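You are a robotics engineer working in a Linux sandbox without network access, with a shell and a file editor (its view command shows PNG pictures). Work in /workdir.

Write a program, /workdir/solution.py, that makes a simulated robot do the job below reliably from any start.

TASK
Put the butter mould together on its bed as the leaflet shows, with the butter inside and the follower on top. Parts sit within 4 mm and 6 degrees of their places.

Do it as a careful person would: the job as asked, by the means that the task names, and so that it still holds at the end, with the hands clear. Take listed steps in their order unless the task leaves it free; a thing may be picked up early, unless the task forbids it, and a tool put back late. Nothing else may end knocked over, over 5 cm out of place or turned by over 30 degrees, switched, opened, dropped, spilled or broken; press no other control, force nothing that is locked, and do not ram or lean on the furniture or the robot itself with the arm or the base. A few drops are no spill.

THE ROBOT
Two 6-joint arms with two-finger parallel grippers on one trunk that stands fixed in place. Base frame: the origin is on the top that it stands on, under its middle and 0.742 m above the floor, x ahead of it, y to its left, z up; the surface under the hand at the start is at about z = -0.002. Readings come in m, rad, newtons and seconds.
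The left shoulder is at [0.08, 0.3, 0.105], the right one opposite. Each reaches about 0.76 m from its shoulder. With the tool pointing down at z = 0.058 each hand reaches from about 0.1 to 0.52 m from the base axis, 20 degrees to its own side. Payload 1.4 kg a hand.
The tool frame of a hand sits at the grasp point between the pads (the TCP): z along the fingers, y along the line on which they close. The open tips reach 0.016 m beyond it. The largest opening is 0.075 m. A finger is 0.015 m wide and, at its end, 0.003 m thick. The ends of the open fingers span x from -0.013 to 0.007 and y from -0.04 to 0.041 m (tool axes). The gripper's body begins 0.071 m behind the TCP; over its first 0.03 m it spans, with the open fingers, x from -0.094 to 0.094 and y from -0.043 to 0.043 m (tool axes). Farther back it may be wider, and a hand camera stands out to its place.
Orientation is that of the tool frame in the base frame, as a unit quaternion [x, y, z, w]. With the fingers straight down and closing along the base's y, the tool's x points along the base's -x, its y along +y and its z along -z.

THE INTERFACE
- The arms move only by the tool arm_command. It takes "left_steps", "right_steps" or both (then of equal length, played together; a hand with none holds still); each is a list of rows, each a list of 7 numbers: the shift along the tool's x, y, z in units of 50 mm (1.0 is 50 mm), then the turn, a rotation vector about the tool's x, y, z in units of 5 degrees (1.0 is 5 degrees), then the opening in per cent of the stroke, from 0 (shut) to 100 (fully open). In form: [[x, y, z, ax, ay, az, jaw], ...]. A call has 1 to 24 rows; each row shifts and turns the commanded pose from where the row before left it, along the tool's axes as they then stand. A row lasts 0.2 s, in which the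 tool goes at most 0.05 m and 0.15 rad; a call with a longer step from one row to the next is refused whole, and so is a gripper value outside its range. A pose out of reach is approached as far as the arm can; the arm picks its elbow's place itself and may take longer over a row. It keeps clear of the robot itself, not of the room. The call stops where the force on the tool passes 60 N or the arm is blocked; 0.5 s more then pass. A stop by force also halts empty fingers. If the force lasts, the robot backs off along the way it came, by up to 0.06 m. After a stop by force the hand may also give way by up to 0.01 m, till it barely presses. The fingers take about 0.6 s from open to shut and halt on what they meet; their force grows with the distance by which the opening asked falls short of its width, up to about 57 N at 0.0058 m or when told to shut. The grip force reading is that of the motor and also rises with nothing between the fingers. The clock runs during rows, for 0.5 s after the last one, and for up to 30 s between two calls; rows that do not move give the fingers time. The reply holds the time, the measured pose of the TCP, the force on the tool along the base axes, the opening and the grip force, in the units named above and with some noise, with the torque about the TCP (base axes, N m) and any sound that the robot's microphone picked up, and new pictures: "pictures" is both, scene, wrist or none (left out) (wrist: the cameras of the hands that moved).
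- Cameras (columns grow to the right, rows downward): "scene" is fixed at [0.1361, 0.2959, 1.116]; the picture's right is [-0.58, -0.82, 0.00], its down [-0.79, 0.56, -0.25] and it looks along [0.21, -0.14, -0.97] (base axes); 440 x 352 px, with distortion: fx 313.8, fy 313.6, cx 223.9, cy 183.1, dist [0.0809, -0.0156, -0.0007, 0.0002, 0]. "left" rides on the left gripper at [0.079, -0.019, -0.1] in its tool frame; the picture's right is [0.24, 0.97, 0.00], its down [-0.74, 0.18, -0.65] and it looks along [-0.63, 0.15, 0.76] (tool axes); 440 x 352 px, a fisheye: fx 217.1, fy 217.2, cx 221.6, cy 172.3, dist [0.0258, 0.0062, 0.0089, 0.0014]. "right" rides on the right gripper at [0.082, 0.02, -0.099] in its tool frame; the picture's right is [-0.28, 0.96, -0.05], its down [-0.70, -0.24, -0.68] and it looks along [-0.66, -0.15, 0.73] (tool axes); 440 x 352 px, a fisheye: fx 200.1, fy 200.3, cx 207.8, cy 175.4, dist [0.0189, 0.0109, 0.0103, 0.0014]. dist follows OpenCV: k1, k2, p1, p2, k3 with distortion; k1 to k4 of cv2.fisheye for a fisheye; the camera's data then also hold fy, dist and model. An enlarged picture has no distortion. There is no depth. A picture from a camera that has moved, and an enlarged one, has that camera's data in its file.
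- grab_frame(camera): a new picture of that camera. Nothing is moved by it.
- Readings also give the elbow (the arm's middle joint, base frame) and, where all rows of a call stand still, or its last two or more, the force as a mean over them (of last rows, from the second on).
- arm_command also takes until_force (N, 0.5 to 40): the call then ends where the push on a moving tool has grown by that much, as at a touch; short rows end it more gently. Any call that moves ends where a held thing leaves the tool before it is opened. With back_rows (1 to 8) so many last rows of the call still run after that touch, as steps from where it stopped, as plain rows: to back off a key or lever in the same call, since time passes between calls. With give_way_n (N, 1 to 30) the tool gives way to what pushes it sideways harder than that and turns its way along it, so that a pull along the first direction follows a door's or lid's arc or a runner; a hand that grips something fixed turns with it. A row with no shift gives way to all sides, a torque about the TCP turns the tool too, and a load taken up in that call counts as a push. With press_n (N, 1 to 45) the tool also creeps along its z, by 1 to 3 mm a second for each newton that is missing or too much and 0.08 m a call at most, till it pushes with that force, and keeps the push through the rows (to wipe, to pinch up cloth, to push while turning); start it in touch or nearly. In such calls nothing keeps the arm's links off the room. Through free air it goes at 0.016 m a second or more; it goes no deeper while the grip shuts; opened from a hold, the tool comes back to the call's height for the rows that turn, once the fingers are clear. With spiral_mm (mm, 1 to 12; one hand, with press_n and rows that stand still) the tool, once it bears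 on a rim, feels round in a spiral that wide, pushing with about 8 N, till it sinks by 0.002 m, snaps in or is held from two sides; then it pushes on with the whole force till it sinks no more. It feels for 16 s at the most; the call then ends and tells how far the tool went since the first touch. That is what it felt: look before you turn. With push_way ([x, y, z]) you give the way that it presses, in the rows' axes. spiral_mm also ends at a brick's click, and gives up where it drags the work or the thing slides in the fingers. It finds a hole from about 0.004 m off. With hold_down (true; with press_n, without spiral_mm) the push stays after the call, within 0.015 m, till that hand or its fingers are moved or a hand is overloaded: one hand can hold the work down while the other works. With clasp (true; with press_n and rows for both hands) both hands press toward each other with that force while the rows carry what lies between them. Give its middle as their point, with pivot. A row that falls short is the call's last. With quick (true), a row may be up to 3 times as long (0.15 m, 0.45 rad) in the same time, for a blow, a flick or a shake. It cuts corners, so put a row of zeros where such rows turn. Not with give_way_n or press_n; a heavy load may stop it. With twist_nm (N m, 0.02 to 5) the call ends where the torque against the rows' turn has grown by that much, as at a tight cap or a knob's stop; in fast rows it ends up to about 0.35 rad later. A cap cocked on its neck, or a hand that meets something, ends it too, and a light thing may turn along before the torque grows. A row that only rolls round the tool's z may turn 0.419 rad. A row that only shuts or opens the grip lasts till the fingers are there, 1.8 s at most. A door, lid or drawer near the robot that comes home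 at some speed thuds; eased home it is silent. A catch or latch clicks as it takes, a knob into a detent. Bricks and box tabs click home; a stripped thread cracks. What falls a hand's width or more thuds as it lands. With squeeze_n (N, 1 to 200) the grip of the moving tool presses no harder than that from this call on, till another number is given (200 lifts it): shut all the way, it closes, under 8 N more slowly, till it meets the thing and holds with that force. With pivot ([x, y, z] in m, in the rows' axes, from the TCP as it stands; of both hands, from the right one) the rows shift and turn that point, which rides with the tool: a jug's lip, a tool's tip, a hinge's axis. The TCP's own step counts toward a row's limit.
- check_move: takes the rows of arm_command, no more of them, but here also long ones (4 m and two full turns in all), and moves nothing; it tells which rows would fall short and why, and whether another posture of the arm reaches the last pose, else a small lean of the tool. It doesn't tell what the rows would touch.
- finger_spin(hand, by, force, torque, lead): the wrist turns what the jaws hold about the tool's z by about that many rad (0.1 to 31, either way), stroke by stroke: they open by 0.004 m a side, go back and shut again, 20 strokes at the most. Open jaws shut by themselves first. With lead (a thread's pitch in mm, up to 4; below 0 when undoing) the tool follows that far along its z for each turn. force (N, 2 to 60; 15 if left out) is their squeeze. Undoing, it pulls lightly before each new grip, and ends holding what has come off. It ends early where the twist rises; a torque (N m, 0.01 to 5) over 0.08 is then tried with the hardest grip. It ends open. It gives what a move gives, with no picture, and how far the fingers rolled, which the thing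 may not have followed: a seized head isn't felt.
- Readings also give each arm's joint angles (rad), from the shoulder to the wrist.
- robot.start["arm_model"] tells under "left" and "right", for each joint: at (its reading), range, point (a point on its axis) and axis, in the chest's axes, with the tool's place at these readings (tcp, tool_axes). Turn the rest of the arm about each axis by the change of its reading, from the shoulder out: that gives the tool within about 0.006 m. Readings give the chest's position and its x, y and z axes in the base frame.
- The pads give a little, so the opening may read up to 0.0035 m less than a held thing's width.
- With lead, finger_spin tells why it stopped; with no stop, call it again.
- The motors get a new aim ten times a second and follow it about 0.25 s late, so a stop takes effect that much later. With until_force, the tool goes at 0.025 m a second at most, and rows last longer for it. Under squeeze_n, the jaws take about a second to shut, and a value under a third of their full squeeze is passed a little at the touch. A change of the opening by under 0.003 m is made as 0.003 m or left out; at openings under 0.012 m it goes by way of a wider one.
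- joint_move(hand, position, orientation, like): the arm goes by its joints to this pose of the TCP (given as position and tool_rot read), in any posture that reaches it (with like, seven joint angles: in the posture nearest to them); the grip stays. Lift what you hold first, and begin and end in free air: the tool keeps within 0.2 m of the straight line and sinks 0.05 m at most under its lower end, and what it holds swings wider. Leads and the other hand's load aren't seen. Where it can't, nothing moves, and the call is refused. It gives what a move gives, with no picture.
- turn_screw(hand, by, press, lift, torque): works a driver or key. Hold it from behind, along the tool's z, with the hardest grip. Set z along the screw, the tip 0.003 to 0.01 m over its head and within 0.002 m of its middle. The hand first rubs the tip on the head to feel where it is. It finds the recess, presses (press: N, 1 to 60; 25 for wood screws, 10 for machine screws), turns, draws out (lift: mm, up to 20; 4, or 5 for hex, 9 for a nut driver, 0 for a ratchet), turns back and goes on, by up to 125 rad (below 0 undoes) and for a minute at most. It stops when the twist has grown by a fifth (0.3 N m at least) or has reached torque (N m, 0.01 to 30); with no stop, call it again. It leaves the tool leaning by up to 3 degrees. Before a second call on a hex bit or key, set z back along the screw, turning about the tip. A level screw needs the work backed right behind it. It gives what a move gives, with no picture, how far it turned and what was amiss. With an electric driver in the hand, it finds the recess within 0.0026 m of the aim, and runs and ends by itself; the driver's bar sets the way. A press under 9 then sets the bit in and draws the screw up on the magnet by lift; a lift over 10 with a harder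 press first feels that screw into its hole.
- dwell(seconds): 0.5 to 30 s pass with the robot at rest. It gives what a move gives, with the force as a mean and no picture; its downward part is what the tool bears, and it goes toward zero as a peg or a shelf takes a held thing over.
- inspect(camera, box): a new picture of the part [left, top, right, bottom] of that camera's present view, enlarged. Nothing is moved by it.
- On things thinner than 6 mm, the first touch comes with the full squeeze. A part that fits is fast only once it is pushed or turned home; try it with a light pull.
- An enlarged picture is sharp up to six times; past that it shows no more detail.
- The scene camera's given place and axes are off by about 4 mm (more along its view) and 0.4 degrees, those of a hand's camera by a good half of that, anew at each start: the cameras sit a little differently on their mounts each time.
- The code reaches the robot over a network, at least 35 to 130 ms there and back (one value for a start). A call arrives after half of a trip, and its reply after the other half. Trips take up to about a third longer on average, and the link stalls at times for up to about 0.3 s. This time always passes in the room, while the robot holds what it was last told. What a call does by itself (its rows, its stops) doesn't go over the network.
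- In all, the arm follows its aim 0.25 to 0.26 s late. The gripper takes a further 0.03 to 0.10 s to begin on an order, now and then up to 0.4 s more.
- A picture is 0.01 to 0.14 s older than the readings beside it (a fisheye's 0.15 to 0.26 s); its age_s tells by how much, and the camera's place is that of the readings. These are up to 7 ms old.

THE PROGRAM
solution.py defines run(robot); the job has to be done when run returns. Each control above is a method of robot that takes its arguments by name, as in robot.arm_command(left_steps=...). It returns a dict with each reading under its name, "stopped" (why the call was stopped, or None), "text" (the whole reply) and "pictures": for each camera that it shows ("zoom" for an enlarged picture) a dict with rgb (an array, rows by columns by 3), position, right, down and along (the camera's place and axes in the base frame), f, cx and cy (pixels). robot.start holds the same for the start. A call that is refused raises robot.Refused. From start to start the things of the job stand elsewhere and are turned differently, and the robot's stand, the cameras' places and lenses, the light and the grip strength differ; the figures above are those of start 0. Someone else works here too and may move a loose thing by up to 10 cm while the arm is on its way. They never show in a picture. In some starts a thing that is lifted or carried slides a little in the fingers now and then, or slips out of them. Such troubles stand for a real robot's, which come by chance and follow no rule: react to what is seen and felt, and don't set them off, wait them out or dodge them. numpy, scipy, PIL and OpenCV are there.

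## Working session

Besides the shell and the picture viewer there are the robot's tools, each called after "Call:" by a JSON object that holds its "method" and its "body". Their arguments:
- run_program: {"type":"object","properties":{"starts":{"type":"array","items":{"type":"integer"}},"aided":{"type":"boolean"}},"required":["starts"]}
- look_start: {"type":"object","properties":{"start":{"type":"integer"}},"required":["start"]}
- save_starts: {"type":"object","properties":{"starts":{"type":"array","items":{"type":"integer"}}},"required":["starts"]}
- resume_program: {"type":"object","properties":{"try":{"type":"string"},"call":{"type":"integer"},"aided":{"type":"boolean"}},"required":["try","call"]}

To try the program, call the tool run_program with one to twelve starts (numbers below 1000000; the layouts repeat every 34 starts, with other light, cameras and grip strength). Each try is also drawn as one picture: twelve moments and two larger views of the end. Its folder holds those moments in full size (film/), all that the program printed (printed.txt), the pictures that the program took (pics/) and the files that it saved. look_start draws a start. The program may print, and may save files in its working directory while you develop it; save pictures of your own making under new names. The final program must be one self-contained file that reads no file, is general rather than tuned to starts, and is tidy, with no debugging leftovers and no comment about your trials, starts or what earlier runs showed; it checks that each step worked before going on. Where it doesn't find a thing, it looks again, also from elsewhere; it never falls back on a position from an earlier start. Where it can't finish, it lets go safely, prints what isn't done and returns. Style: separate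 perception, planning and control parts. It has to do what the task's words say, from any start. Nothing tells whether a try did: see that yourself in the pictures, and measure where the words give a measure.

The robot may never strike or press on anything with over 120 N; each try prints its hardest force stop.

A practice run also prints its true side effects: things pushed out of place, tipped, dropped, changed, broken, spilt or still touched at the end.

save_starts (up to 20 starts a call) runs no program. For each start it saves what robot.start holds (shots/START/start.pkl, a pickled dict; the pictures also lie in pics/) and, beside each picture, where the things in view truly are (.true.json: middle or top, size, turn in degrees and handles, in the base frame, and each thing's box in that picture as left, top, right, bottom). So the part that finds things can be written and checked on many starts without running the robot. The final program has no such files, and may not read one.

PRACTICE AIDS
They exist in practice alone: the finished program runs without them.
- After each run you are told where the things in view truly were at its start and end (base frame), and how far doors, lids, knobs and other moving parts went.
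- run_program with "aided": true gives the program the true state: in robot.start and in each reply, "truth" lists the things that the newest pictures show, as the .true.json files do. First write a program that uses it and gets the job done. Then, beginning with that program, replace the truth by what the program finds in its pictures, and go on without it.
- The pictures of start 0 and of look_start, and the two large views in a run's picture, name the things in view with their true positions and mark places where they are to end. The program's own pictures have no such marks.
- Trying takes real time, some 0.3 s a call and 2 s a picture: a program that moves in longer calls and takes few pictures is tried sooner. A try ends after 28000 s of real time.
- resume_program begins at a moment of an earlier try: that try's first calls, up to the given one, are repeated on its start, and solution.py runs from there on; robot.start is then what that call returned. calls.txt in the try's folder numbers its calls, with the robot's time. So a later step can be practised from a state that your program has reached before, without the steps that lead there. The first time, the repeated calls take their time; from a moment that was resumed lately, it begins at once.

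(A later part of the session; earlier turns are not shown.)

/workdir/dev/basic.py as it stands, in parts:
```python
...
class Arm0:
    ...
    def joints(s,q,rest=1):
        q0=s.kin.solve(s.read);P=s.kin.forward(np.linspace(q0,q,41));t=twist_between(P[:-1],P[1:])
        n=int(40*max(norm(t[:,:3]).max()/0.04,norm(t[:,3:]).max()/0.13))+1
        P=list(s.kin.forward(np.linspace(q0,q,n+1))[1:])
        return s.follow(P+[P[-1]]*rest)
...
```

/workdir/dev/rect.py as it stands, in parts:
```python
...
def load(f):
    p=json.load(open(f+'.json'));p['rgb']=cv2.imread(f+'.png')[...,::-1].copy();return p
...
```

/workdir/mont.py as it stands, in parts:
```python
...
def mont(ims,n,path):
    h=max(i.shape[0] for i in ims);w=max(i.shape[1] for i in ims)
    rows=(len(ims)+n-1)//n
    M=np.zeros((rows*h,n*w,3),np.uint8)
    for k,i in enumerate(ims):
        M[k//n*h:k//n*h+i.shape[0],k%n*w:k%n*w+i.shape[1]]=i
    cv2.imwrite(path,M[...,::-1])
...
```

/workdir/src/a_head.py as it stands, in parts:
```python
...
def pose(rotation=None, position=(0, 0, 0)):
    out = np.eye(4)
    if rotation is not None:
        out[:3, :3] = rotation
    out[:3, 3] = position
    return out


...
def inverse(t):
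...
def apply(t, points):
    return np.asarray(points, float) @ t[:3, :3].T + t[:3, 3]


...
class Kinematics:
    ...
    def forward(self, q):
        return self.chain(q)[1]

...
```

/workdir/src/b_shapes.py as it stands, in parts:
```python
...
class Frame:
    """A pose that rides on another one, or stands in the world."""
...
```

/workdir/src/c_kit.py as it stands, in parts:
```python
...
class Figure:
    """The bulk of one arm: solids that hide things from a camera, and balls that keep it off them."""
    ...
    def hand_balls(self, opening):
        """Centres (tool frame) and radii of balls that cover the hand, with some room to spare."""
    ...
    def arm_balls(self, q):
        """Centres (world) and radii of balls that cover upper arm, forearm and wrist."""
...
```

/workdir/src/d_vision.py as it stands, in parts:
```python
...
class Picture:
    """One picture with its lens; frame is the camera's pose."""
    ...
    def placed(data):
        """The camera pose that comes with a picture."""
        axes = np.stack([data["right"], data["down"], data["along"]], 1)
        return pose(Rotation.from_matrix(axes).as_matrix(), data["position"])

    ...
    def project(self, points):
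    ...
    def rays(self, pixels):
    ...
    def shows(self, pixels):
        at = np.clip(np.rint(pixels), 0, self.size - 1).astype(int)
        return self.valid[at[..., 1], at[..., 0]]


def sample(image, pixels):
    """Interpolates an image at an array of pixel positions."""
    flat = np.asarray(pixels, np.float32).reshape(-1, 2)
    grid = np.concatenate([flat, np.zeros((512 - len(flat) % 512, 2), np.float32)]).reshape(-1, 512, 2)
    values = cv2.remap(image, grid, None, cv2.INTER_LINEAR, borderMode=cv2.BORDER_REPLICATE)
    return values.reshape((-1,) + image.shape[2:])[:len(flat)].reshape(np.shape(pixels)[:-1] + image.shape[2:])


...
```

```bash
cd /workdir && cat dev/lib.py dev/basic.py dev/e2.py mont.py; ls runs runs/008_start20; cat shots/0/pics/000_scene.true.json | head -c 2500
```

```text
import sys,glob,pickle,json,time,os
sys.path.insert(0,'/workdir')
for f in sorted(glob.glob('/workdir/src/*.py')): exec(compile(open(f).read(),f,'exec'))
from mont import mont
np.set_printoptions(precision=2,suppress=True,linewidth=200)
def draw(pic,bodies,others=(),k=2,gain=1.3,text=None):
    o=Outline(pic,bodies,others,2.0)
    im=cv2.resize(np.clip(pic.rgb*gain,0,255).astype(np.uint8),None,fx=k,fy=k,interpolation=cv2.INTER_CUBIC)
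    cols=[(0,255,0),(0,255,255),(255,0,255),(255,255,255),(80,140,255),(255,0,0)]
    for p,i in zip(o.pixels,o.owner):
        x,y=np.rint((p+0.5)*k-0.5).astype(int); im[y,x]=cols[i%6]
        if k>1: im[y,x+1]=cols[i%6]
    if text: cv2.putText(im,text,(4,16),0,0.5,(255,255,0),1)
    return im
import pickle, time
class Arm0:
    def __init__(s,robot,hand):
        s.robot=robot;s.hand=hand;s.kin=Kinematics(hand);s.note(robot.start);s.jaw=100
    def note(s,r):
        s.r=r;s.read=pose(Rotation.from_quat(r[s.hand+'_tool_rot']).as_matrix(),r[s.hand+'_position'])
    def follow(s,poses,**k):
        rows=[];a=s.read
        for p in poses:
            t=twist_between(a,p);a=p
            rows.append([*(t[:3]/0.05),*(t[3:]/(5*DEG)),s.jaw])
        for i in range(0,len(rows),24):
            r=s.robot.arm_command(**{s.hand+'_steps':[[float(x) for x in w] for w in rows[i:i+24]]},**k);s.note(r)
            if r['stopped']: print('STOP',r['stopped']);break
        return r
    def line(s,T,v=0.03,w=0.12,rest=1,**k):
        t=twist_between(s.read,T);n=int(max(norm(t[:3])/v,norm(t[3:])/w))+1
        return s.follow([blend(s.read,T,(i+1)/n) for i in range(n)]+[T]*rest,**k)
    def joints(s,q,rest=1):
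        q0=s.kin.solve(s.read);P=s.kin.forward(np.linspace(q0,q,41));t=twist_between(P[:-1],P[1:])
        n=int(40*max(norm(t[:,:3]).max()/0.04,norm(t[:,3:]).max()/0.13))+1
        P=list(s.kin.forward(np.linspace(q0,q,n+1))[1:])
        return s.follow(P+[P[-1]]*rest)
def looking(p,az,tilt,roll=0):
    return shift(*p)@turn(z=az)@turn(y=np.pi-tilt)@turn(z=roll)
def scene_box(pic,p,half):
    d=np.array(p)-pic['position'];x,y,z=d@pic['right'],d@pic['down'],d@pic['along']
    r2=(x*x+y*y)/z/z;k=1+pic['dist'][0]*r2
    u,v=pic['cx']+pic['f']*x/z*k,pic['cy']+pic['f']*y/z*k;h=half*pic['f']/z
    return [int(max(0,u-h)),int(max(0,v-h*.8)),int(min(440,u+h)),int(min(352,v+h*.8))]
def wrist_box(arm,pic0,read0,p,half):
    M=inverse(read0)@pose(np.stack([pic0['right'],pic0['down'],pic0['along']],1),pic0['position'])
    c=apply(inverse(arm.read@M),p);th=np.arctan2(norm(c[:2]),c[2]);uv=pic0['f']*th*unit(c[:2])+[pic0['cx'],pic0['cy']]
    h=half/norm(c)*pic0['f']
    return [int(max(0,uv[0]-h)),int(max(0,uv[1]-h)),int(min(440,uv[0]+h)),int(min(352,uv[1]+h))]
def run(robot):
    L=Arm0(robot,'left');R=Arm0(robot,'right');log=[]
    r0={a.hand:a.read for a in (L,R)}
    sc=robot.start['pictures']['scene']
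    def shot(tag,arm=None,cam=None,box=None):
        r=robot.inspect(camera=cam,box=box) if box else robot.grab_frame(camera=cam)
        log.append(dict(tag=tag,cam=cam,pic=list(r['pictures'].values())[0],read=arm.read if arm else None,q=arm.r[arm.hand+'_joint angles'] if arm else None,width=arm.r[arm.hand+'_grip_width'] if arm else None))
    L.joints([0.3,-0.3,1.5,1.3,0,0]);R.joints([-0.3,-0.3,1.5,1.3,0,0])
    for roll,jaw in ((0,100),(np.pi/2,100),(-np.pi/2,0),(0,0)):
        R.jaw=jaw
        R.joints([1.25,-0.75,2.3,0.1,0,roll],rest=3)
        shot('grip',R,'scene',scene_box(sc,apply(R.read,[0,0,-0.11]),0.17))
        shot('grip',R,'scene',scene_box(sc,apply(R.read,[0,0,-0.04]),0.08))
        shot('gripw',R,'right')
    shot('arm',R,'scene')
    R.jaw=100
    R.joints([-0.3,-0.3,1.5,1.3,0,0])
    shot('mast',R,'scene',scene_box(sc,[0.03,-0.15,0],0.25))
    rng=np.random.default_rng(1)
    for a,name,B,half,N in ((R,'bar',[.357,-.274,.008],.08,6),(R,'pin',[.138,-.162,.003],.045,4),(R,'holder',[.51,-.093,.04],.11,6),(R,'block',[.191,-.267,.018],.07,1),(L,'holder',[.51,-.093,.04],.11,4),(L,'follower',[.247,.182,.023],.07,5),(L,'butter',[.411,.145,.028],.08,4)):
        n=0;B=np.array(B)
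        while n<N:
            p=B+[rng.uniform(-.15,.1),rng.uniform(-.15,.15),rng.uniform(.07,.10)]
            d=p-a.kin.foot;az=np.arctan2(d[1],d[0])
            T=shift(*p)@turn(z=az)@turn(y=np.pi-rng.uniform(0,.7))@turn(z=rng.uniform(-1.9,1.9))
            q=a.kin.solve(T)
            c=apply(T,[.079,0,-.1]);look=T[:3,:3]@[-.5,0,.866]
            if a.kin.margin(q)<0.08 or unit(B-c)@unit(look)<0.96 or c[2]<0.13 or norm(d[:2])<0.19 or p[0]<0.1: continue
            n+=1
            a.joints(q,rest=2)
            shot(name,a,a.hand)
            shot(name+'z',a,a.hand,wrist_box(a,robot.start['pictures'][a.hand],r0[a.hand],B,half))
        a.joints([0.3*a.kin.side,-0.3,1.5,1.3,0,0])
    R.joints([-0.3,0.2,1.5,1.3,0,0],rest=2)
    shot('jug',R,'right');shot('jug',R,'right',wrist_box(R,robot.start['pictures']['right'],r0['right'],[.577,-.635,.1],0.15))
    pickle.dump((log,robot.start),open('log.pkl','wb'))
import pickle,numpy as np,cv2,sys
def mont(ims,n,path):
    h=max(i.shape[0] for i in ims);w=max(i.shape[1] for i in ims)
    rows=(len(ims)+n-1)//n
    M=np.zeros((rows*h,n*w,3),np.uint8)
    for k,i in enumerate(ims):
        M[k//n*h:k//n*h+i.shape[0],k%n*w:k%n*w+i.shape[1]]=i
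    cv2.imwrite(path,M[...,::-1])
if __name__=='__main__':
    ims=[]
    for s in range(34):
        d=pickle.load(open(f'shots/{s}/start.pkl','rb'))
        p=d['pictures']['scene']
        im=p['rgb'].copy();cv2.putText(im,str(s),(5,25),0,0.9,(255,0,255),2)
        ims.append(im)
        print(s,p['position'],p['along'],p['f'],p['rgb'].shape,d['left_position'],d['right_position'],d['pictures']['left']['f'],d['pictures']['left']['model'])
    for k in range(3): mont(ims[k*12:k*12+12],4,f'/tmp/m{k}.png')
runs:
003_start20
004_start20
005_start20
007_start20
007_start54
008_start20

runs/008_start20:
calls.txt
film
film.png
log.pkl
pics
printed.txt
solution.py
{"time_s": 0.0, "things": [{"name": "long mould side", "centre": [0.53, 0.126, 0.035], "size": [0.207, 0.016, 0.065], "yaw": -115.0, "tilt": 0, "foot_top_z": [0.003, 0.068], "box": [170, 135, 228, 154]}, {"name": "short mould end", "centre": [0.498, 0.201, 0.031], "size": [0.068, 0.012, 0.057], "yaw": 65.0, "tilt": 0, "foot_top_z": [0.003, 0.06], "box": [178, 159, 197, 168]}, {"name": "tie bar", "centre": [0.141, -0.07, 0.009], "size": [0.026, 0.137, 0.024], "yaw": -106.0, "tilt": 0, "foot_top_z": [-0.002, 0.021], "box": [297, 184, 318, 221]}, {"name": "brass pin", "centre": [0.257, 0.285, 0.004], "size": [0.018, 0.018, 0.059], "yaw": 145.0, "tilt": 82, "foot_top_z": [-0.012, 0.021], "box": [199, 231, 209, 237]}, {"name": "long mould side", "centre": [0.575, 0.105, 0.035], "size": [0.207, 0.016, 0.065], "yaw": -115.0, "tilt": 0, "foot_top_z": [0.003, 0.068], "box": [167, 123, 226, 142]}, {"name": "short mould end", "centre": [0.452, 0.103, 0.031], "size": [0.068, 0.012, 0.057], "yaw": 65.0, "tilt": 0, "foot_top_z": [0.003, 0.06], "box": [208, 153, 226, 164]}, {"name": "tie bar", "centre": [0.257, 0.051, 0.009], "size":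 [0.026, 0.137, 0.024], "yaw": 103.0, "tilt": 0, "foot_top_z": [-0.002, 0.021], "box": [243, 180, 275, 208]}, {"name": "brass pin", "centre": [0.113, 0.035, 0.005], "size": [0.018, 0.018, 0.059], "yaw": -179.0, "tilt": 82, "foot_top_z": [-0.008, 0.017], "box": [280, 220, 294, 231]}, {"name": "butter pat", "centre": [0.61, 0.346, 0.028], "size": [0.097, 0.052, 0.045], "yaw": -19.0, "tilt": 0, "foot_top_z": [0.006, 0.051], "box": [125, 148, 145, 177]}, {"name": "knobbed follower", "centre": [0.464, 0.41, 0.024], "size": [0.1, 0.055, 0.052], "yaw": 131.0, "tilt": 0, "foot_top_z": [-0.002, 0.05], "box": [132, 190, 154, 221]}, {"name": "buttermilk jug", "centre": [0.3, -0.432, 0.103], "size": [0.175, 0.119, 0.21], "yaw": 82.0, "tilt": 0, "foot_top_z": [-0.002, 0.208], "handles": [[0.312, -0.352, 0.131]], "box": [345, 83, 381, 126]}, {"name": "marble slab", "centre": [0.583, 0.341, 0.002], "size": [0.127, 0.086, 0.008], "yaw": -124.0, "tilt": 0, "foot_top_z": [-0.002, 0.006], "box": [125, 159, 150, 181]}, {"name": "board holder", "centre": [0.525, 0.128, 0.007], "size": [0.233, 0.154, 0.018], "yaw": -115.0, "tilt": 0, "foot_top_z": [-0.002, 0.015], "box": [167, 124, 235, 173]}, {"name": "pin holder", "centre": [0.157, 0.131, 0.019], "size": [0.089, 0.043, 0.032], "yaw": -155.0, "tilt": 90, "foot_top_z": [-0.002, 0.041], "box": [246, 219, 273, 241]}
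```

View /workdir/start0/pics/000_scene.png

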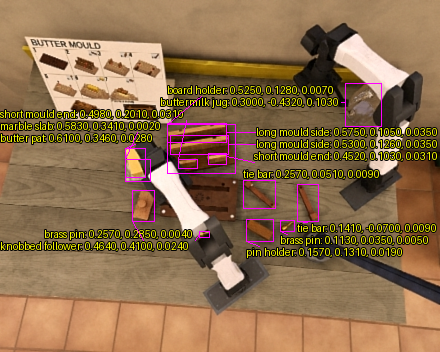

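```bash
cd /workdir && cat > /tmp/lay.py <<'E'
import json,glob,numpy as np,cv2,pickle,sys
sys.path.insert(0,'/workdir')
from mont import mont
col={'long':(200,150,60),'shor':(230,190,90),'tie ':(120,60,20),'bras':(255,0,0),'butter p':(220,220,0),'knob':(0,160,0),'butterm':(0,120,255),'marb':(150,150,150),'boar':(120,60,20),'pin ':(200,0,200)}
ims=[]
for s in range(34):
    im=np.full((300,400,3),255,np.uint8)
    P=lambda x,y:(int(200-y*270),int(240-x*270))
    th={}
    for f in glob.glob(f'/workdir/shots/{s}/pics/*.true.json'):
        for t in json.load(open(f))['things']: th[(t['name'],tuple(t['centre']))]=t
    for t in th.values():
        c=[v for k,v in col.items() if t['name'].startswith(k)];c=c[0] if c else (0,0,0)
        a=np.radians(t['yaw']);R=np.array([[np.cos(a),-np.sin(a)],[np.sin(a),np.cos(a)]])
        pts=[P(*(np.array(t['centre'][:2])+R@(np.array(t['size'][:2])*np.array(k)/2))) for k in ((1,1),(1,-1),(-1,-1),(-1,1))]
        cv2.polylines(im,[np.array(pts)],True,c,2 if 'pin'in t['name'] else 1)
    for y in(-.3,.3): cv2.rectangle(im,P(.02,y-.1),P(.1,y+.1),(0,0,0),1)
    cv2.circle(im,P(0,0),13,(0,0,0),1)
    d=pickle.load(open(f'/workdir/shots/{s}/start.pkl','rb'))
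    for h in('left','right'): cv2.drawMarker(im,P(*d[h+'_position'][:2]),(0,0,0),0,8)
    p=d['pictures']['scene']['position']
    cv2.putText(im,f"{s} cam {p[0]:.2f} {p[1]:.2f} {p[2]:.2f}",(3,14),0,0.45,(0,0,0),1);cv2.rectangle(im,(0,0),(399,299),(0,0,0),1)
    ims.append(im)
mont(ims[:20],5,'/tmp/l0.png');mont(ims[20:],5,'/tmp/l1.png')
E
python /tmp/lay.py; python mont.py >/dev/null
```

```text
(no output)
```

View /tmp/l0.png

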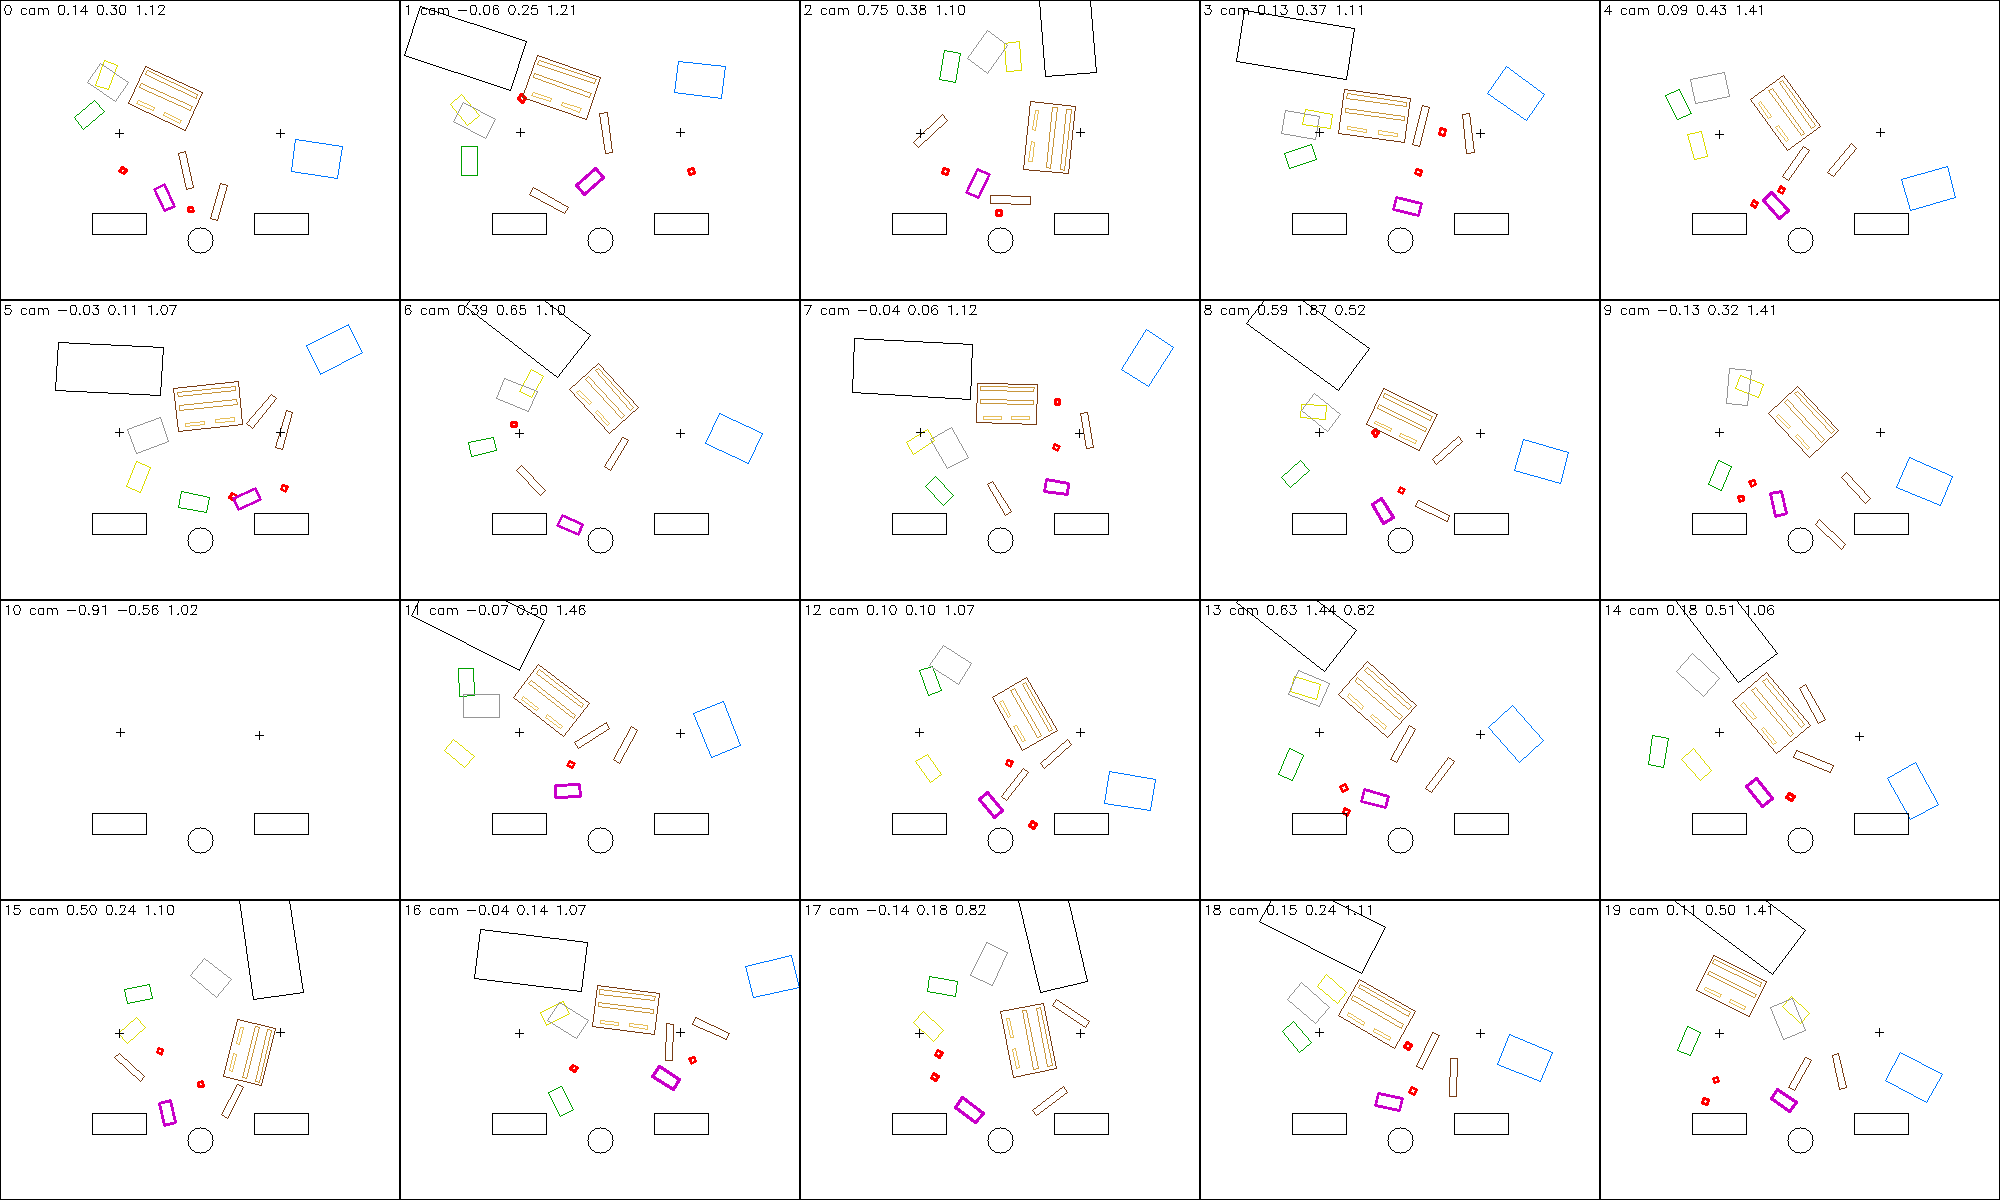

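View /tmp/l1.png

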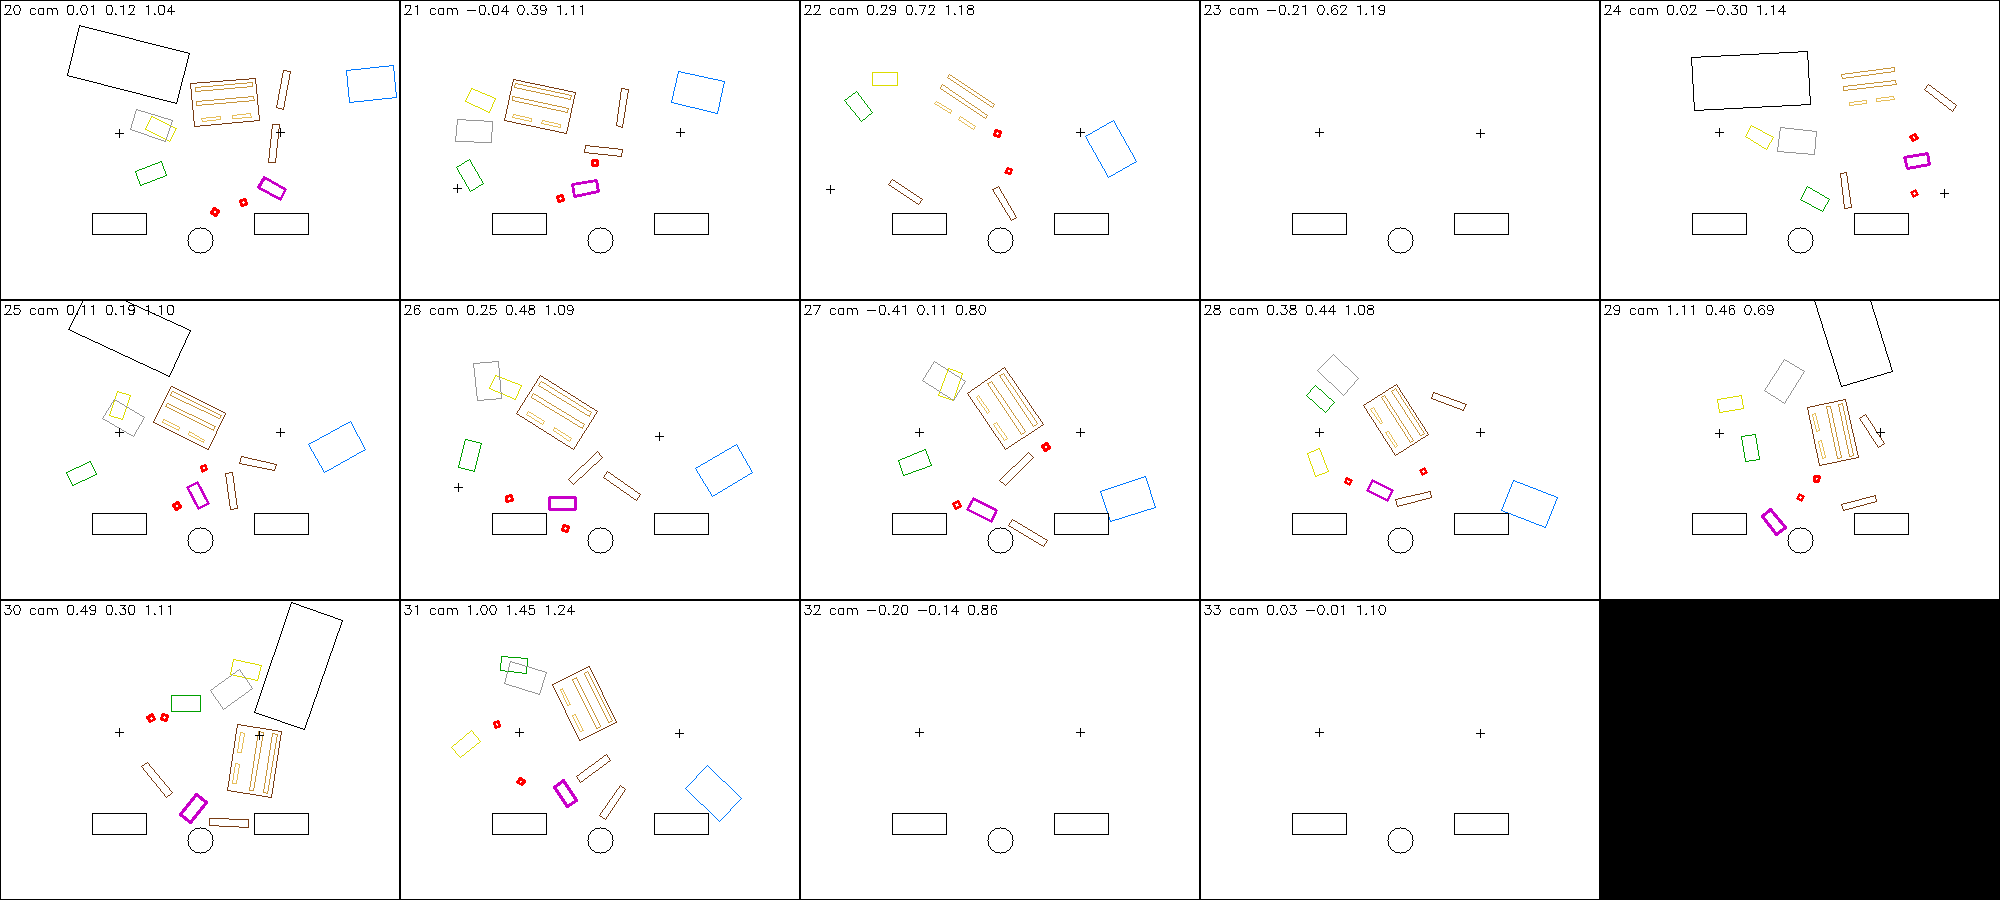

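View /tmp/m0.png

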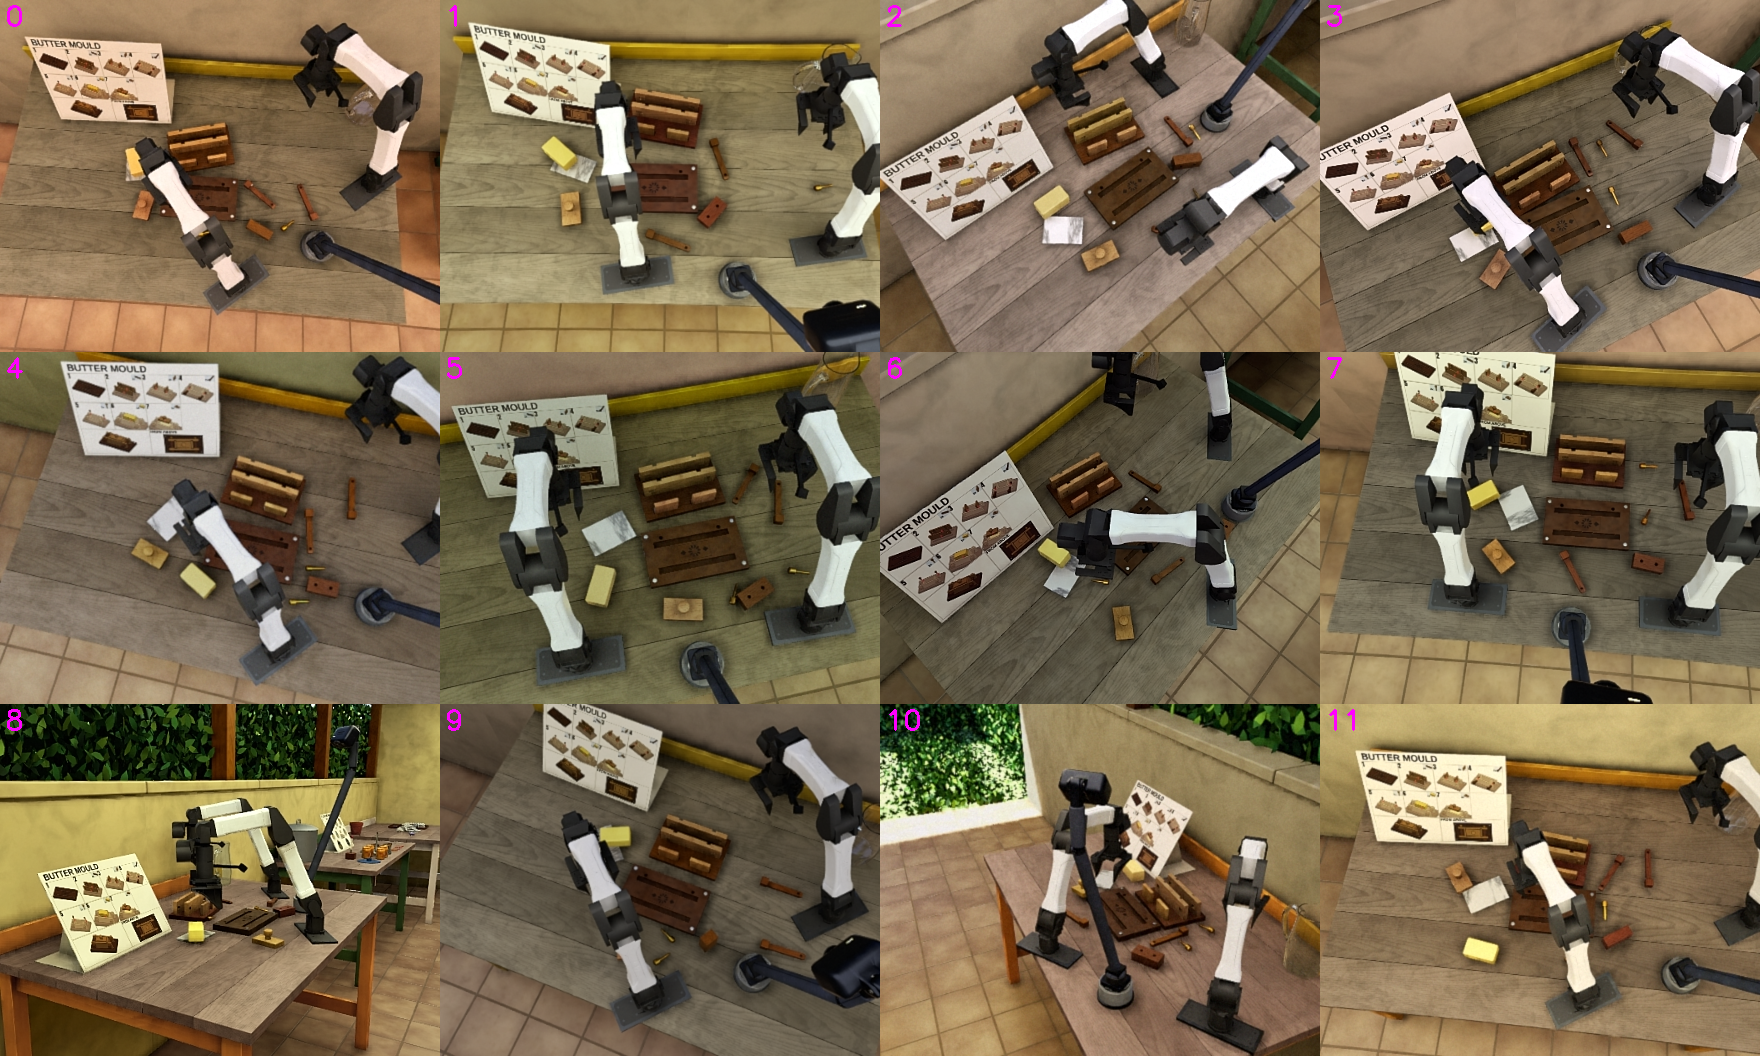

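View /tmp/m2.png

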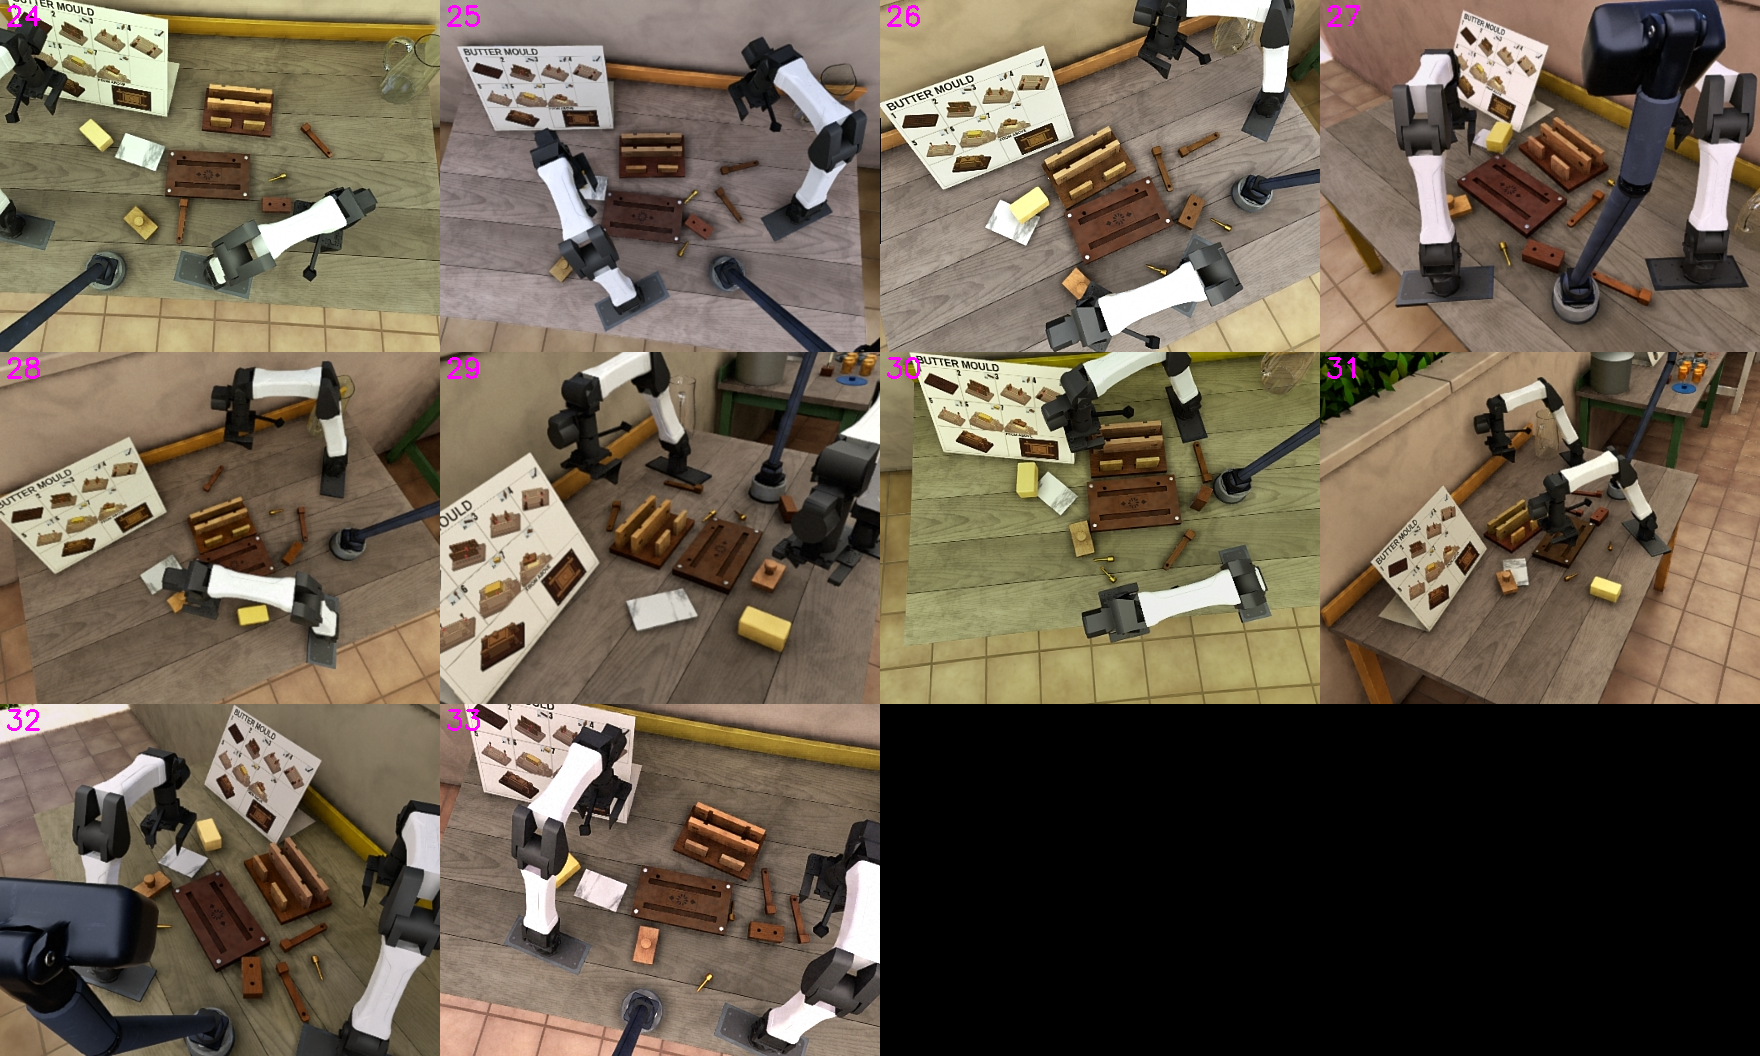

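```bash
cd /workdir && cat > /tmp/t.py <<'E'
exec(open('/workdir/dev/lib.py').read())
st=pickle.load(open('shots/0/start.pkl','rb'))
print([k for k in st]); print({k:(v if k!='rgb' else 0) for k,v in st['pictures']['left'].items()})
rd=pose(Rotation.from_quat(st['left_tool_rot']).as_matrix(),st['left_position'])
M=inverse(rd)@Picture.placed(st['pictures']['left'])
F=Figure('left',M)
for q in ([0,.44,1.32,1.4,0,0],[0.3,-0.35,1.45,1.47,0.37,1.62],[-0.18,-0.35,1.2,1.47,0.79,-0.86],[-0.5,-0.35,1.2,1.2,0,0],[-0.9,-0.35,1.2,1.4,0,0]):
    T=F.kin.forward(np.array(q));b=apply(T,F.hand_balls(.075)[:,:3]);c,r=F.arm_balls(np.array(q));a=np.vstack([b,c])
    print(q,'tcp',T[:3,3],'cam',(T@M)[:3,3],'look',(T@M)[:3,2],'ext',a.min(0),a.max(0),b.min(0)[2])
for s in (10,14,21,22,24,26,30):
    st=pickle.load(open(f'shots/{s}/start.pkl','rb'));print(s,st['left_position'],st['left_joint angles'],st['right_position'],st['right_joint angles'])
log,st=pickle.load(open('runs/008_start20/log.pkl','rb'))
for l in log[:2]+log[15:16]: print({k:(v if k!='rgb' else v.shape) for k,v in l['pic'].items()})
E
python /tmp/t.py; head -30 runs/008_start20/calls.txt | cut -c1-200
```

```text
['stopped', 'text', 'time', 'left_position', 'left_tool_rot', 'left_wrist_force', 'left_torque', 'left_grip_width', 'left_finger_force', 'left_joint angles', 'left_elbow', 'right_position', 'right_tool_rot', 'right_wrist_force', 'right_torque', 'right_grip_width', 'right_finger_force', 'right_joint angles', 'right_elbow', 'chest position', 'chest axes', 'pictures', 'arm_model']
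{'position': array([0.32, 0.28, 0.22]), 'right': array([-0.24,  0.97, -0.  ]), 'down': array([0.75, 0.19, 0.64]), 'along': array([ 0.62,  0.15, -0.77]), 'f': 217.1, 'cx': 221.6, 'cy': 172.3, 'fy': 217.2, 'dist': array([0.03, 0.01, 0.01, 0.  ]), 'model': 'fisheye', 'age_s': 0.226, 'rgb': 0}
[0, 0.44, 1.32, 1.4, 0, 0] tcp [0.4  0.3  0.12] cam [0.32 0.28 0.22] look [ 0.62  0.15 -0.77] ext [0.11 0.25 0.1 ] [0.5  0.35 0.39] 0.10272743446222314
[0.3, -0.35, 1.45, 1.47, 0.37, 1.62] tcp [0.31 0.36 0.31] cam [0.23 0.45 0.36] look [ 0.6  -0.72 -0.34] ext [-0.01  0.28  0.17] [0.35 0.45 0.53] 0.2784119373516309
[-0.18, -0.35, 1.2, 1.47, 0.79, -0.86] tcp [0.21 0.13 0.42] cam [0.1  0.17 0.48] look [ 0.86 -0.29 -0.43] ext [-0.02  0.1   0.17] [0.26 0.31 0.59] 0.38322860512187773
[-0.5, -0.35, 1.2, 1.2, 0, 0] tcp [0.29 0.17 0.41] cam [0.18 0.22 0.39] look [ 0.92 -0.33  0.21] ext [-0.01  0.13  0.17] [0.33 0.34 0.6 ] 0.38531951623615124
[-0.9, -0.35, 1.2, 1.4, 0, 0] tcp [0.2  0.12 0.37] cam [0.11 0.21 0.38] look [ 0.73 -0.68  0.01] ext [0.01 0.08 0.17] [0.24 0.36 0.59] 0.361925386483037
10 [0.3965, 0.2962, 0.1171] [0.007, 0.44, 0.0, 1.321, 1.398, 1.566, 0.007] [0.3867, -0.2211, 0.1216] [0.208, 0.447, 0.0, 1.295, 1.428, 1.567, 0.208]
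14 [0.3963, 0.297, 0.1173] [0.005, 0.44, 0.0, 1.321, 1.398, 1.566, 0.007] [0.385, -0.2219, 0.1231] [0.208, 0.442, 0.0, 1.297, 1.435, 1.567, 0.208]
21 [0.191, 0.5289, 0.1177] [-0.911, 0.052, 0.0, 1.801, 1.279, 1.581, -0.913] [0.3963, -0.2967, 0.1226] [0.007, 0.449, 0.0, 1.286, 1.429, 1.567, 0.009]
22 [0.1873, 0.626, 0.1183] [-1.082, 0.374, 0.0, 1.408, 1.358, 1.583, -1.077] [0.3976, -0.2963, 0.1222] [0.007, 0.454, 0.0, 1.283, 1.428, 1.566, 0.005]
24 [0.3964, 0.2983, 0.1115] [0.007, 0.438, 0.0, 1.344, 1.374, 1.578, 0.009] [0.1739, -0.5343, 0.1218] [-0.974, 0.037, 0.0, 1.801, 1.3, 1.578, -0.976]
26 [0.1942, 0.5255, 0.1181] [-0.897, 0.056, 0.0, 1.798, 1.286, 1.58, -0.899] [0.3841, -0.2214, 0.1231] [0.208, 0.443, 0.0, 1.295, 1.438, 1.566, 0.206]
30 [0.3965, 0.2965, 0.1183] [0.007, 0.438, 0.0, 1.318, 1.4, 1.566, 0.007] [0.3867, -0.2214, 0.1235] [0.208, 0.443, 0.0, 1.293, 1.429, 1.567, 0.209]
{'position': array([0.01, 0.12, 1.04]), 'right': array([-0.15, -0.99,  0.  ]), 'down': array([-0.92,  0.14, -0.37]), 'along': array([ 0.36, -0.06, -0.93]), 'f': 960.3, 'cx': -35.4, 'cy': -2.0, 'age_s': 0.107, 'rgb': (351, 440, 3)}
{'position': array([0.01, 0.12, 1.04]), 'right': array([-0.15, -0.99,  0.  ]), 'down': array([-0.92,  0.14, -0.37]), 'along': array([ 0.36, -0.06, -0.93]), 'f': 2053.9, 'cx': -145.5, 'cy': -173.9, 'age_s': 0.1, 'rgb': (351, 440, 3)}
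{'position': array([ 0.4 , -0.18,  0.19]), 'right': array([ 0.98, -0.21,  0.05]), 'down': array([-0.19, -0.76,  0.63]), 'along': array([-0.1 , -0.62, -0.78]), 'f': 478.0, 'cx': 301.8, 'cy': 325.4, 'age_s': 0.233, 'rgb': (440, 440, 3)}
1 2.0 s arm_command
2 3.9 s arm_command
3 7.9 s arm_command
4 8.0 s inspect
5 8.0 s inspect
6 8.1 s grab_frame
7 11.9 s arm_command
8 11.9 s inspect
9 12.0 s inspect
10 12.1 s grab_frame
11 17.5 s arm_command
12 18.9 s arm_command
13 18.9 s inspect
14 19.0 s inspect
15 19.1 s grab_frame
16 22.9 s arm_command
17 22.9 s inspect
18 23.0 s inspect
19 23.0 s grab_frame
20 23.1 s grab_frame
21 26.7 s arm_command
22 26.7 s inspect
23 30.1 s arm_command
24 30.2 s grab_frame
25 30.2 s inspect
26 32.2 s arm_command
27 32.3 s grab_frame
28 32.4 s inspect
29 37.1 s arm_command
30 37.2 s grab_frame
```

```bash
cd /workdir && df -h /workdir /tmp | cat; cat > dev/e3.py <<'E'
def sharpened(robot, name, frame, zoom=3):
    data = robot.grab_frame(camera=name)["pictures"][name]
    whole = Picture(data, frame or Frame(Picture.placed(data)))
    rgb = cv2.resize(whole.rgb, None, fx=zoom, fy=zoom, interpolation=cv2.INTER_CUBIC)
    big = dict(data, rgb=rgb, **{key: data[key] * zoom for key in ("f", "fy", "cx", "cy") if key in data})
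    area = np.array(list(itertools.product(np.arange(-0.05, 0.76, 0.04), np.arange(-0.6, 0.65, 0.04), (0, 0.06))))
    pixels = whole.project(area)
    pixels = pixels[whole.shows(pixels)]
    low, high = np.maximum(pixels.min(0) - 5, 0), np.minimum(pixels.max(0) + 5, whole.size)
    counts = np.ceil((high - low) / (whole.size / zoom)).astype(int)
    n=0
    for cell in np.ndindex(*counts):
        a, b = (np.rint(low + (high - low) * (np.array(cell) + k) / counts).astype(int) for k in (0, 1))
        if ((pixels >= a) & (pixels < b)).all(1).sum() < 4:
            continue
        box = [*np.maximum(a - 3, 0), *np.minimum(b + 3, whole.size)]
        tile = Picture(robot.inspect(camera=name, box=[int(v) for v in box])["pictures"]["zoom"], whole.frame)
        grid = np.stack(np.meshgrid(*(np.arange(a[i], b[i]) for i in (0, 1))), -1)
        source = cv2.resize(tile.project(whole.eye + whole.rays(grid)), None, fx=zoom, fy=zoom)
        part, fine, ok = rgb[a[1] * zoom:b[1] * zoom, a[0] * zoom:b[0] * zoom], sample(tile.rgb, source), tile.shows(source)
        if ok.any():
            part[ok] = np.clip(fine[ok] * (part[ok].mean(0) / fine[ok].mean(0)), 0, 255)
        n+=1;print(name,box,tile.focal[0],tile.size,round(ok.mean(),2),file=open('log.txt','a'))
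    return big
def run(robot):
    L=Arm0(robot,'left');R=Arm0(robot,'right');log=[]
    m=np.array([-1,1,1,1,-1,-1])
    def shot(*cams):
        for c in cams:
            t=time.time();d=sharpened(robot,c,None);d['rgb']=cv2.imencode('.jpg',d['rgb'],[1,96])[1]
            log.append(dict(cam=c,pic=d,reads={a.hand:a.read for a in (L,R)}))
    B=np.array([-0.18,-0.35,1.2,1.47,0.79,-0.86])
    R.joints(m*[-.2,-0.1,1.3,1.45,0,0],rest=0);R.joints(m*B,rest=2)
    L.joints([0,-0.1,1.3,1.45,0,0],rest=0);L.joints([1.3,-0.35,1.45,1.47,1.2,1.3],rest=2)
    shot('scene','right','left')
    L.joints([0.3,-0.35,1.45,1.47,0.37,1.62],rest=2);shot('left')
    L.joints(B,rest=2);shot('left')
    R.joints(m*[-.9,-0.35,1.47,1.47,0,0],rest=2);shot('right')
    pickle.dump((log,robot.start),open('log.pkl','wb'))
E
cat src/*.py dev/basic.py dev/e3.py > solution.py
```

```text
Filesystem      Size  Used Avail Use% Mounted on
/dev/vda        252G  1.7G   80G   3% /
/dev/vda        252G  1.7G   80G   3% /
```

Call:
{"method": "run_program", "body": {"starts": [0,8]}}

```text
start 0: the program ran to its end; ended at 27 s after 50 calls; force stops 0; side effects: none; picture: runs/009_start0/film.png
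truly, at the start (base frame, m): long mould side middle [0.53, 0.126, 0.035], turned -115.0 degrees; short mould end middle [0.498, 0.201, 0.031], turned 65.0 degrees; tie bar middle [0.141, -0.07, 0.009], turned -106.0 degrees; brass pin middle [0.257, 0.285, 0.004], turned 145.0 degrees; long mould side middle [0.575, 0.105, 0.035], turned -115.0 degrees; short mould end middle [0.452, 0.103, 0.031], turned 65.0 degrees; tie bar middle [0.257, 0.051, 0.009], turned 103.0 degrees; brass pin middle [0.113, 0.035, 0.005], turned -179.0 degrees; butter pat middle [0.61, 0.346, 0.028], turned -19.0 degrees; knobbed follower middle [0.464, 0.41, 0.024], turned 131.0 degrees; buttermilk jug middle [0.3, -0.432, 0.103], turned 82.0 degrees; marble slab middle [0.583, 0.341, 0.002], turned -124.0 degrees; board holder middle [0.525, 0.128, 0.007], turned -115.0 degrees; pin holder middle [0.157, 0.131, 0.019], turned -155.0 degrees
truly, at the end (base frame, m): long mould side middle [0.53, 0.126, 0.035], turned -115.0 degrees; short mould end middle [0.498, 0.201, 0.031], turned 65.0 degrees; tie bar middle [0.141, -0.07, 0.009], turned -106.0 degrees; brass pin middle [0.257, 0.285, 0.004], turned 145.0 degrees; long mould side middle [0.575, 0.105, 0.035], turned -115.0 degrees; short mould end middle [0.452, 0.103, 0.031], turned 65.0 degrees; tie bar middle [0.257, 0.051, 0.009], turned 103.0 degrees; brass pin middle [0.113, 0.035, 0.005], turned -179.0 degrees; butter pat middle [0.61, 0.346, 0.028], turned -19.0 degrees; knobbed follower middle [0.464, 0.41, 0.024], turned 131.0 degrees; pin holder middle [0.157, 0.131, 0.019], turned -155.0 degrees; buttermilk jug middle [0.3, -0.432, 0.103], turned 82.0 degrees

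start 8: the program ran to its end; ended at 25 s after 47 calls; force stops 0; side effects: none; picture: runs/009_start8/film.png
truly, at the start (base frame, m): long mould side middle [0.451, -0.008, 0.03], turned -116.0 degrees; short mould end middle [0.421, 0.063, 0.026], turned 64.0 degrees; tie bar middle [0.108, -0.121, 0.005], turned 154.0 degrees; brass pin middle [0.397, 0.091, 0.0], turned 133.0 degrees; long mould side middle [0.493, -0.029, 0.03], turned -116.0 degrees; short mould end middle [0.376, -0.029, 0.026], turned -113.0 degrees; tie bar middle [0.331, -0.176, 0.005], turned 41.0 degrees; brass pin middle [0.184, -0.006, 0.001], turned 60.0 degrees; butter pat middle [0.475, 0.321, 0.024], turned -93.0 degrees; knobbed follower middle [0.245, 0.387, 0.019], turned 132.0 degrees; marble slab middle [0.472, 0.293, -0.002], turned -128.0 degrees; buttermilk jug middle [0.292, -0.525, 0.099], turned 74.0 degrees; board holder middle [0.446, -0.006, 0.002], turned -116.0 degrees; butter mould leaflet middle [0.755, 0.341, 0.127], turned -126.0 degrees; pin holder middle [0.107, 0.064, 0.009], turned -149.0 degrees
truly, at the end (base frame, m): long mould side middle [0.451, -0.008, 0.03], turned -116.0 degrees; short mould end middle [0.421, 0.063, 0.026], turned 64.0 degrees; tie bar middle [0.108, -0.121, 0.005], turned 154.0 degrees; brass pin middle [0.397, 0.091, 0.0], turned 133.0 degrees; long mould side middle [0.493, -0.029, 0.03], turned -116.0 degrees; short mould end middle [0.376, -0.029, 0.026], turned -113.0 degrees; tie bar middle [0.331, -0.176, 0.005], turned 41.0 degrees; brass pin middle [0.184, -0.006, 0.001], turned 60.0 degrees; butter pat middle [0.475, 0.321, 0.024], turned -93.0 degrees; knobbed follower middle [0.245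, 0.387, 0.019], turned 132.0 degrees; pin holder middle [0.107, 0.064, 0.009], turned -149.0 degrees; board holder middle [0.446, -0.006, 0.002], turned -116.0 degrees
```

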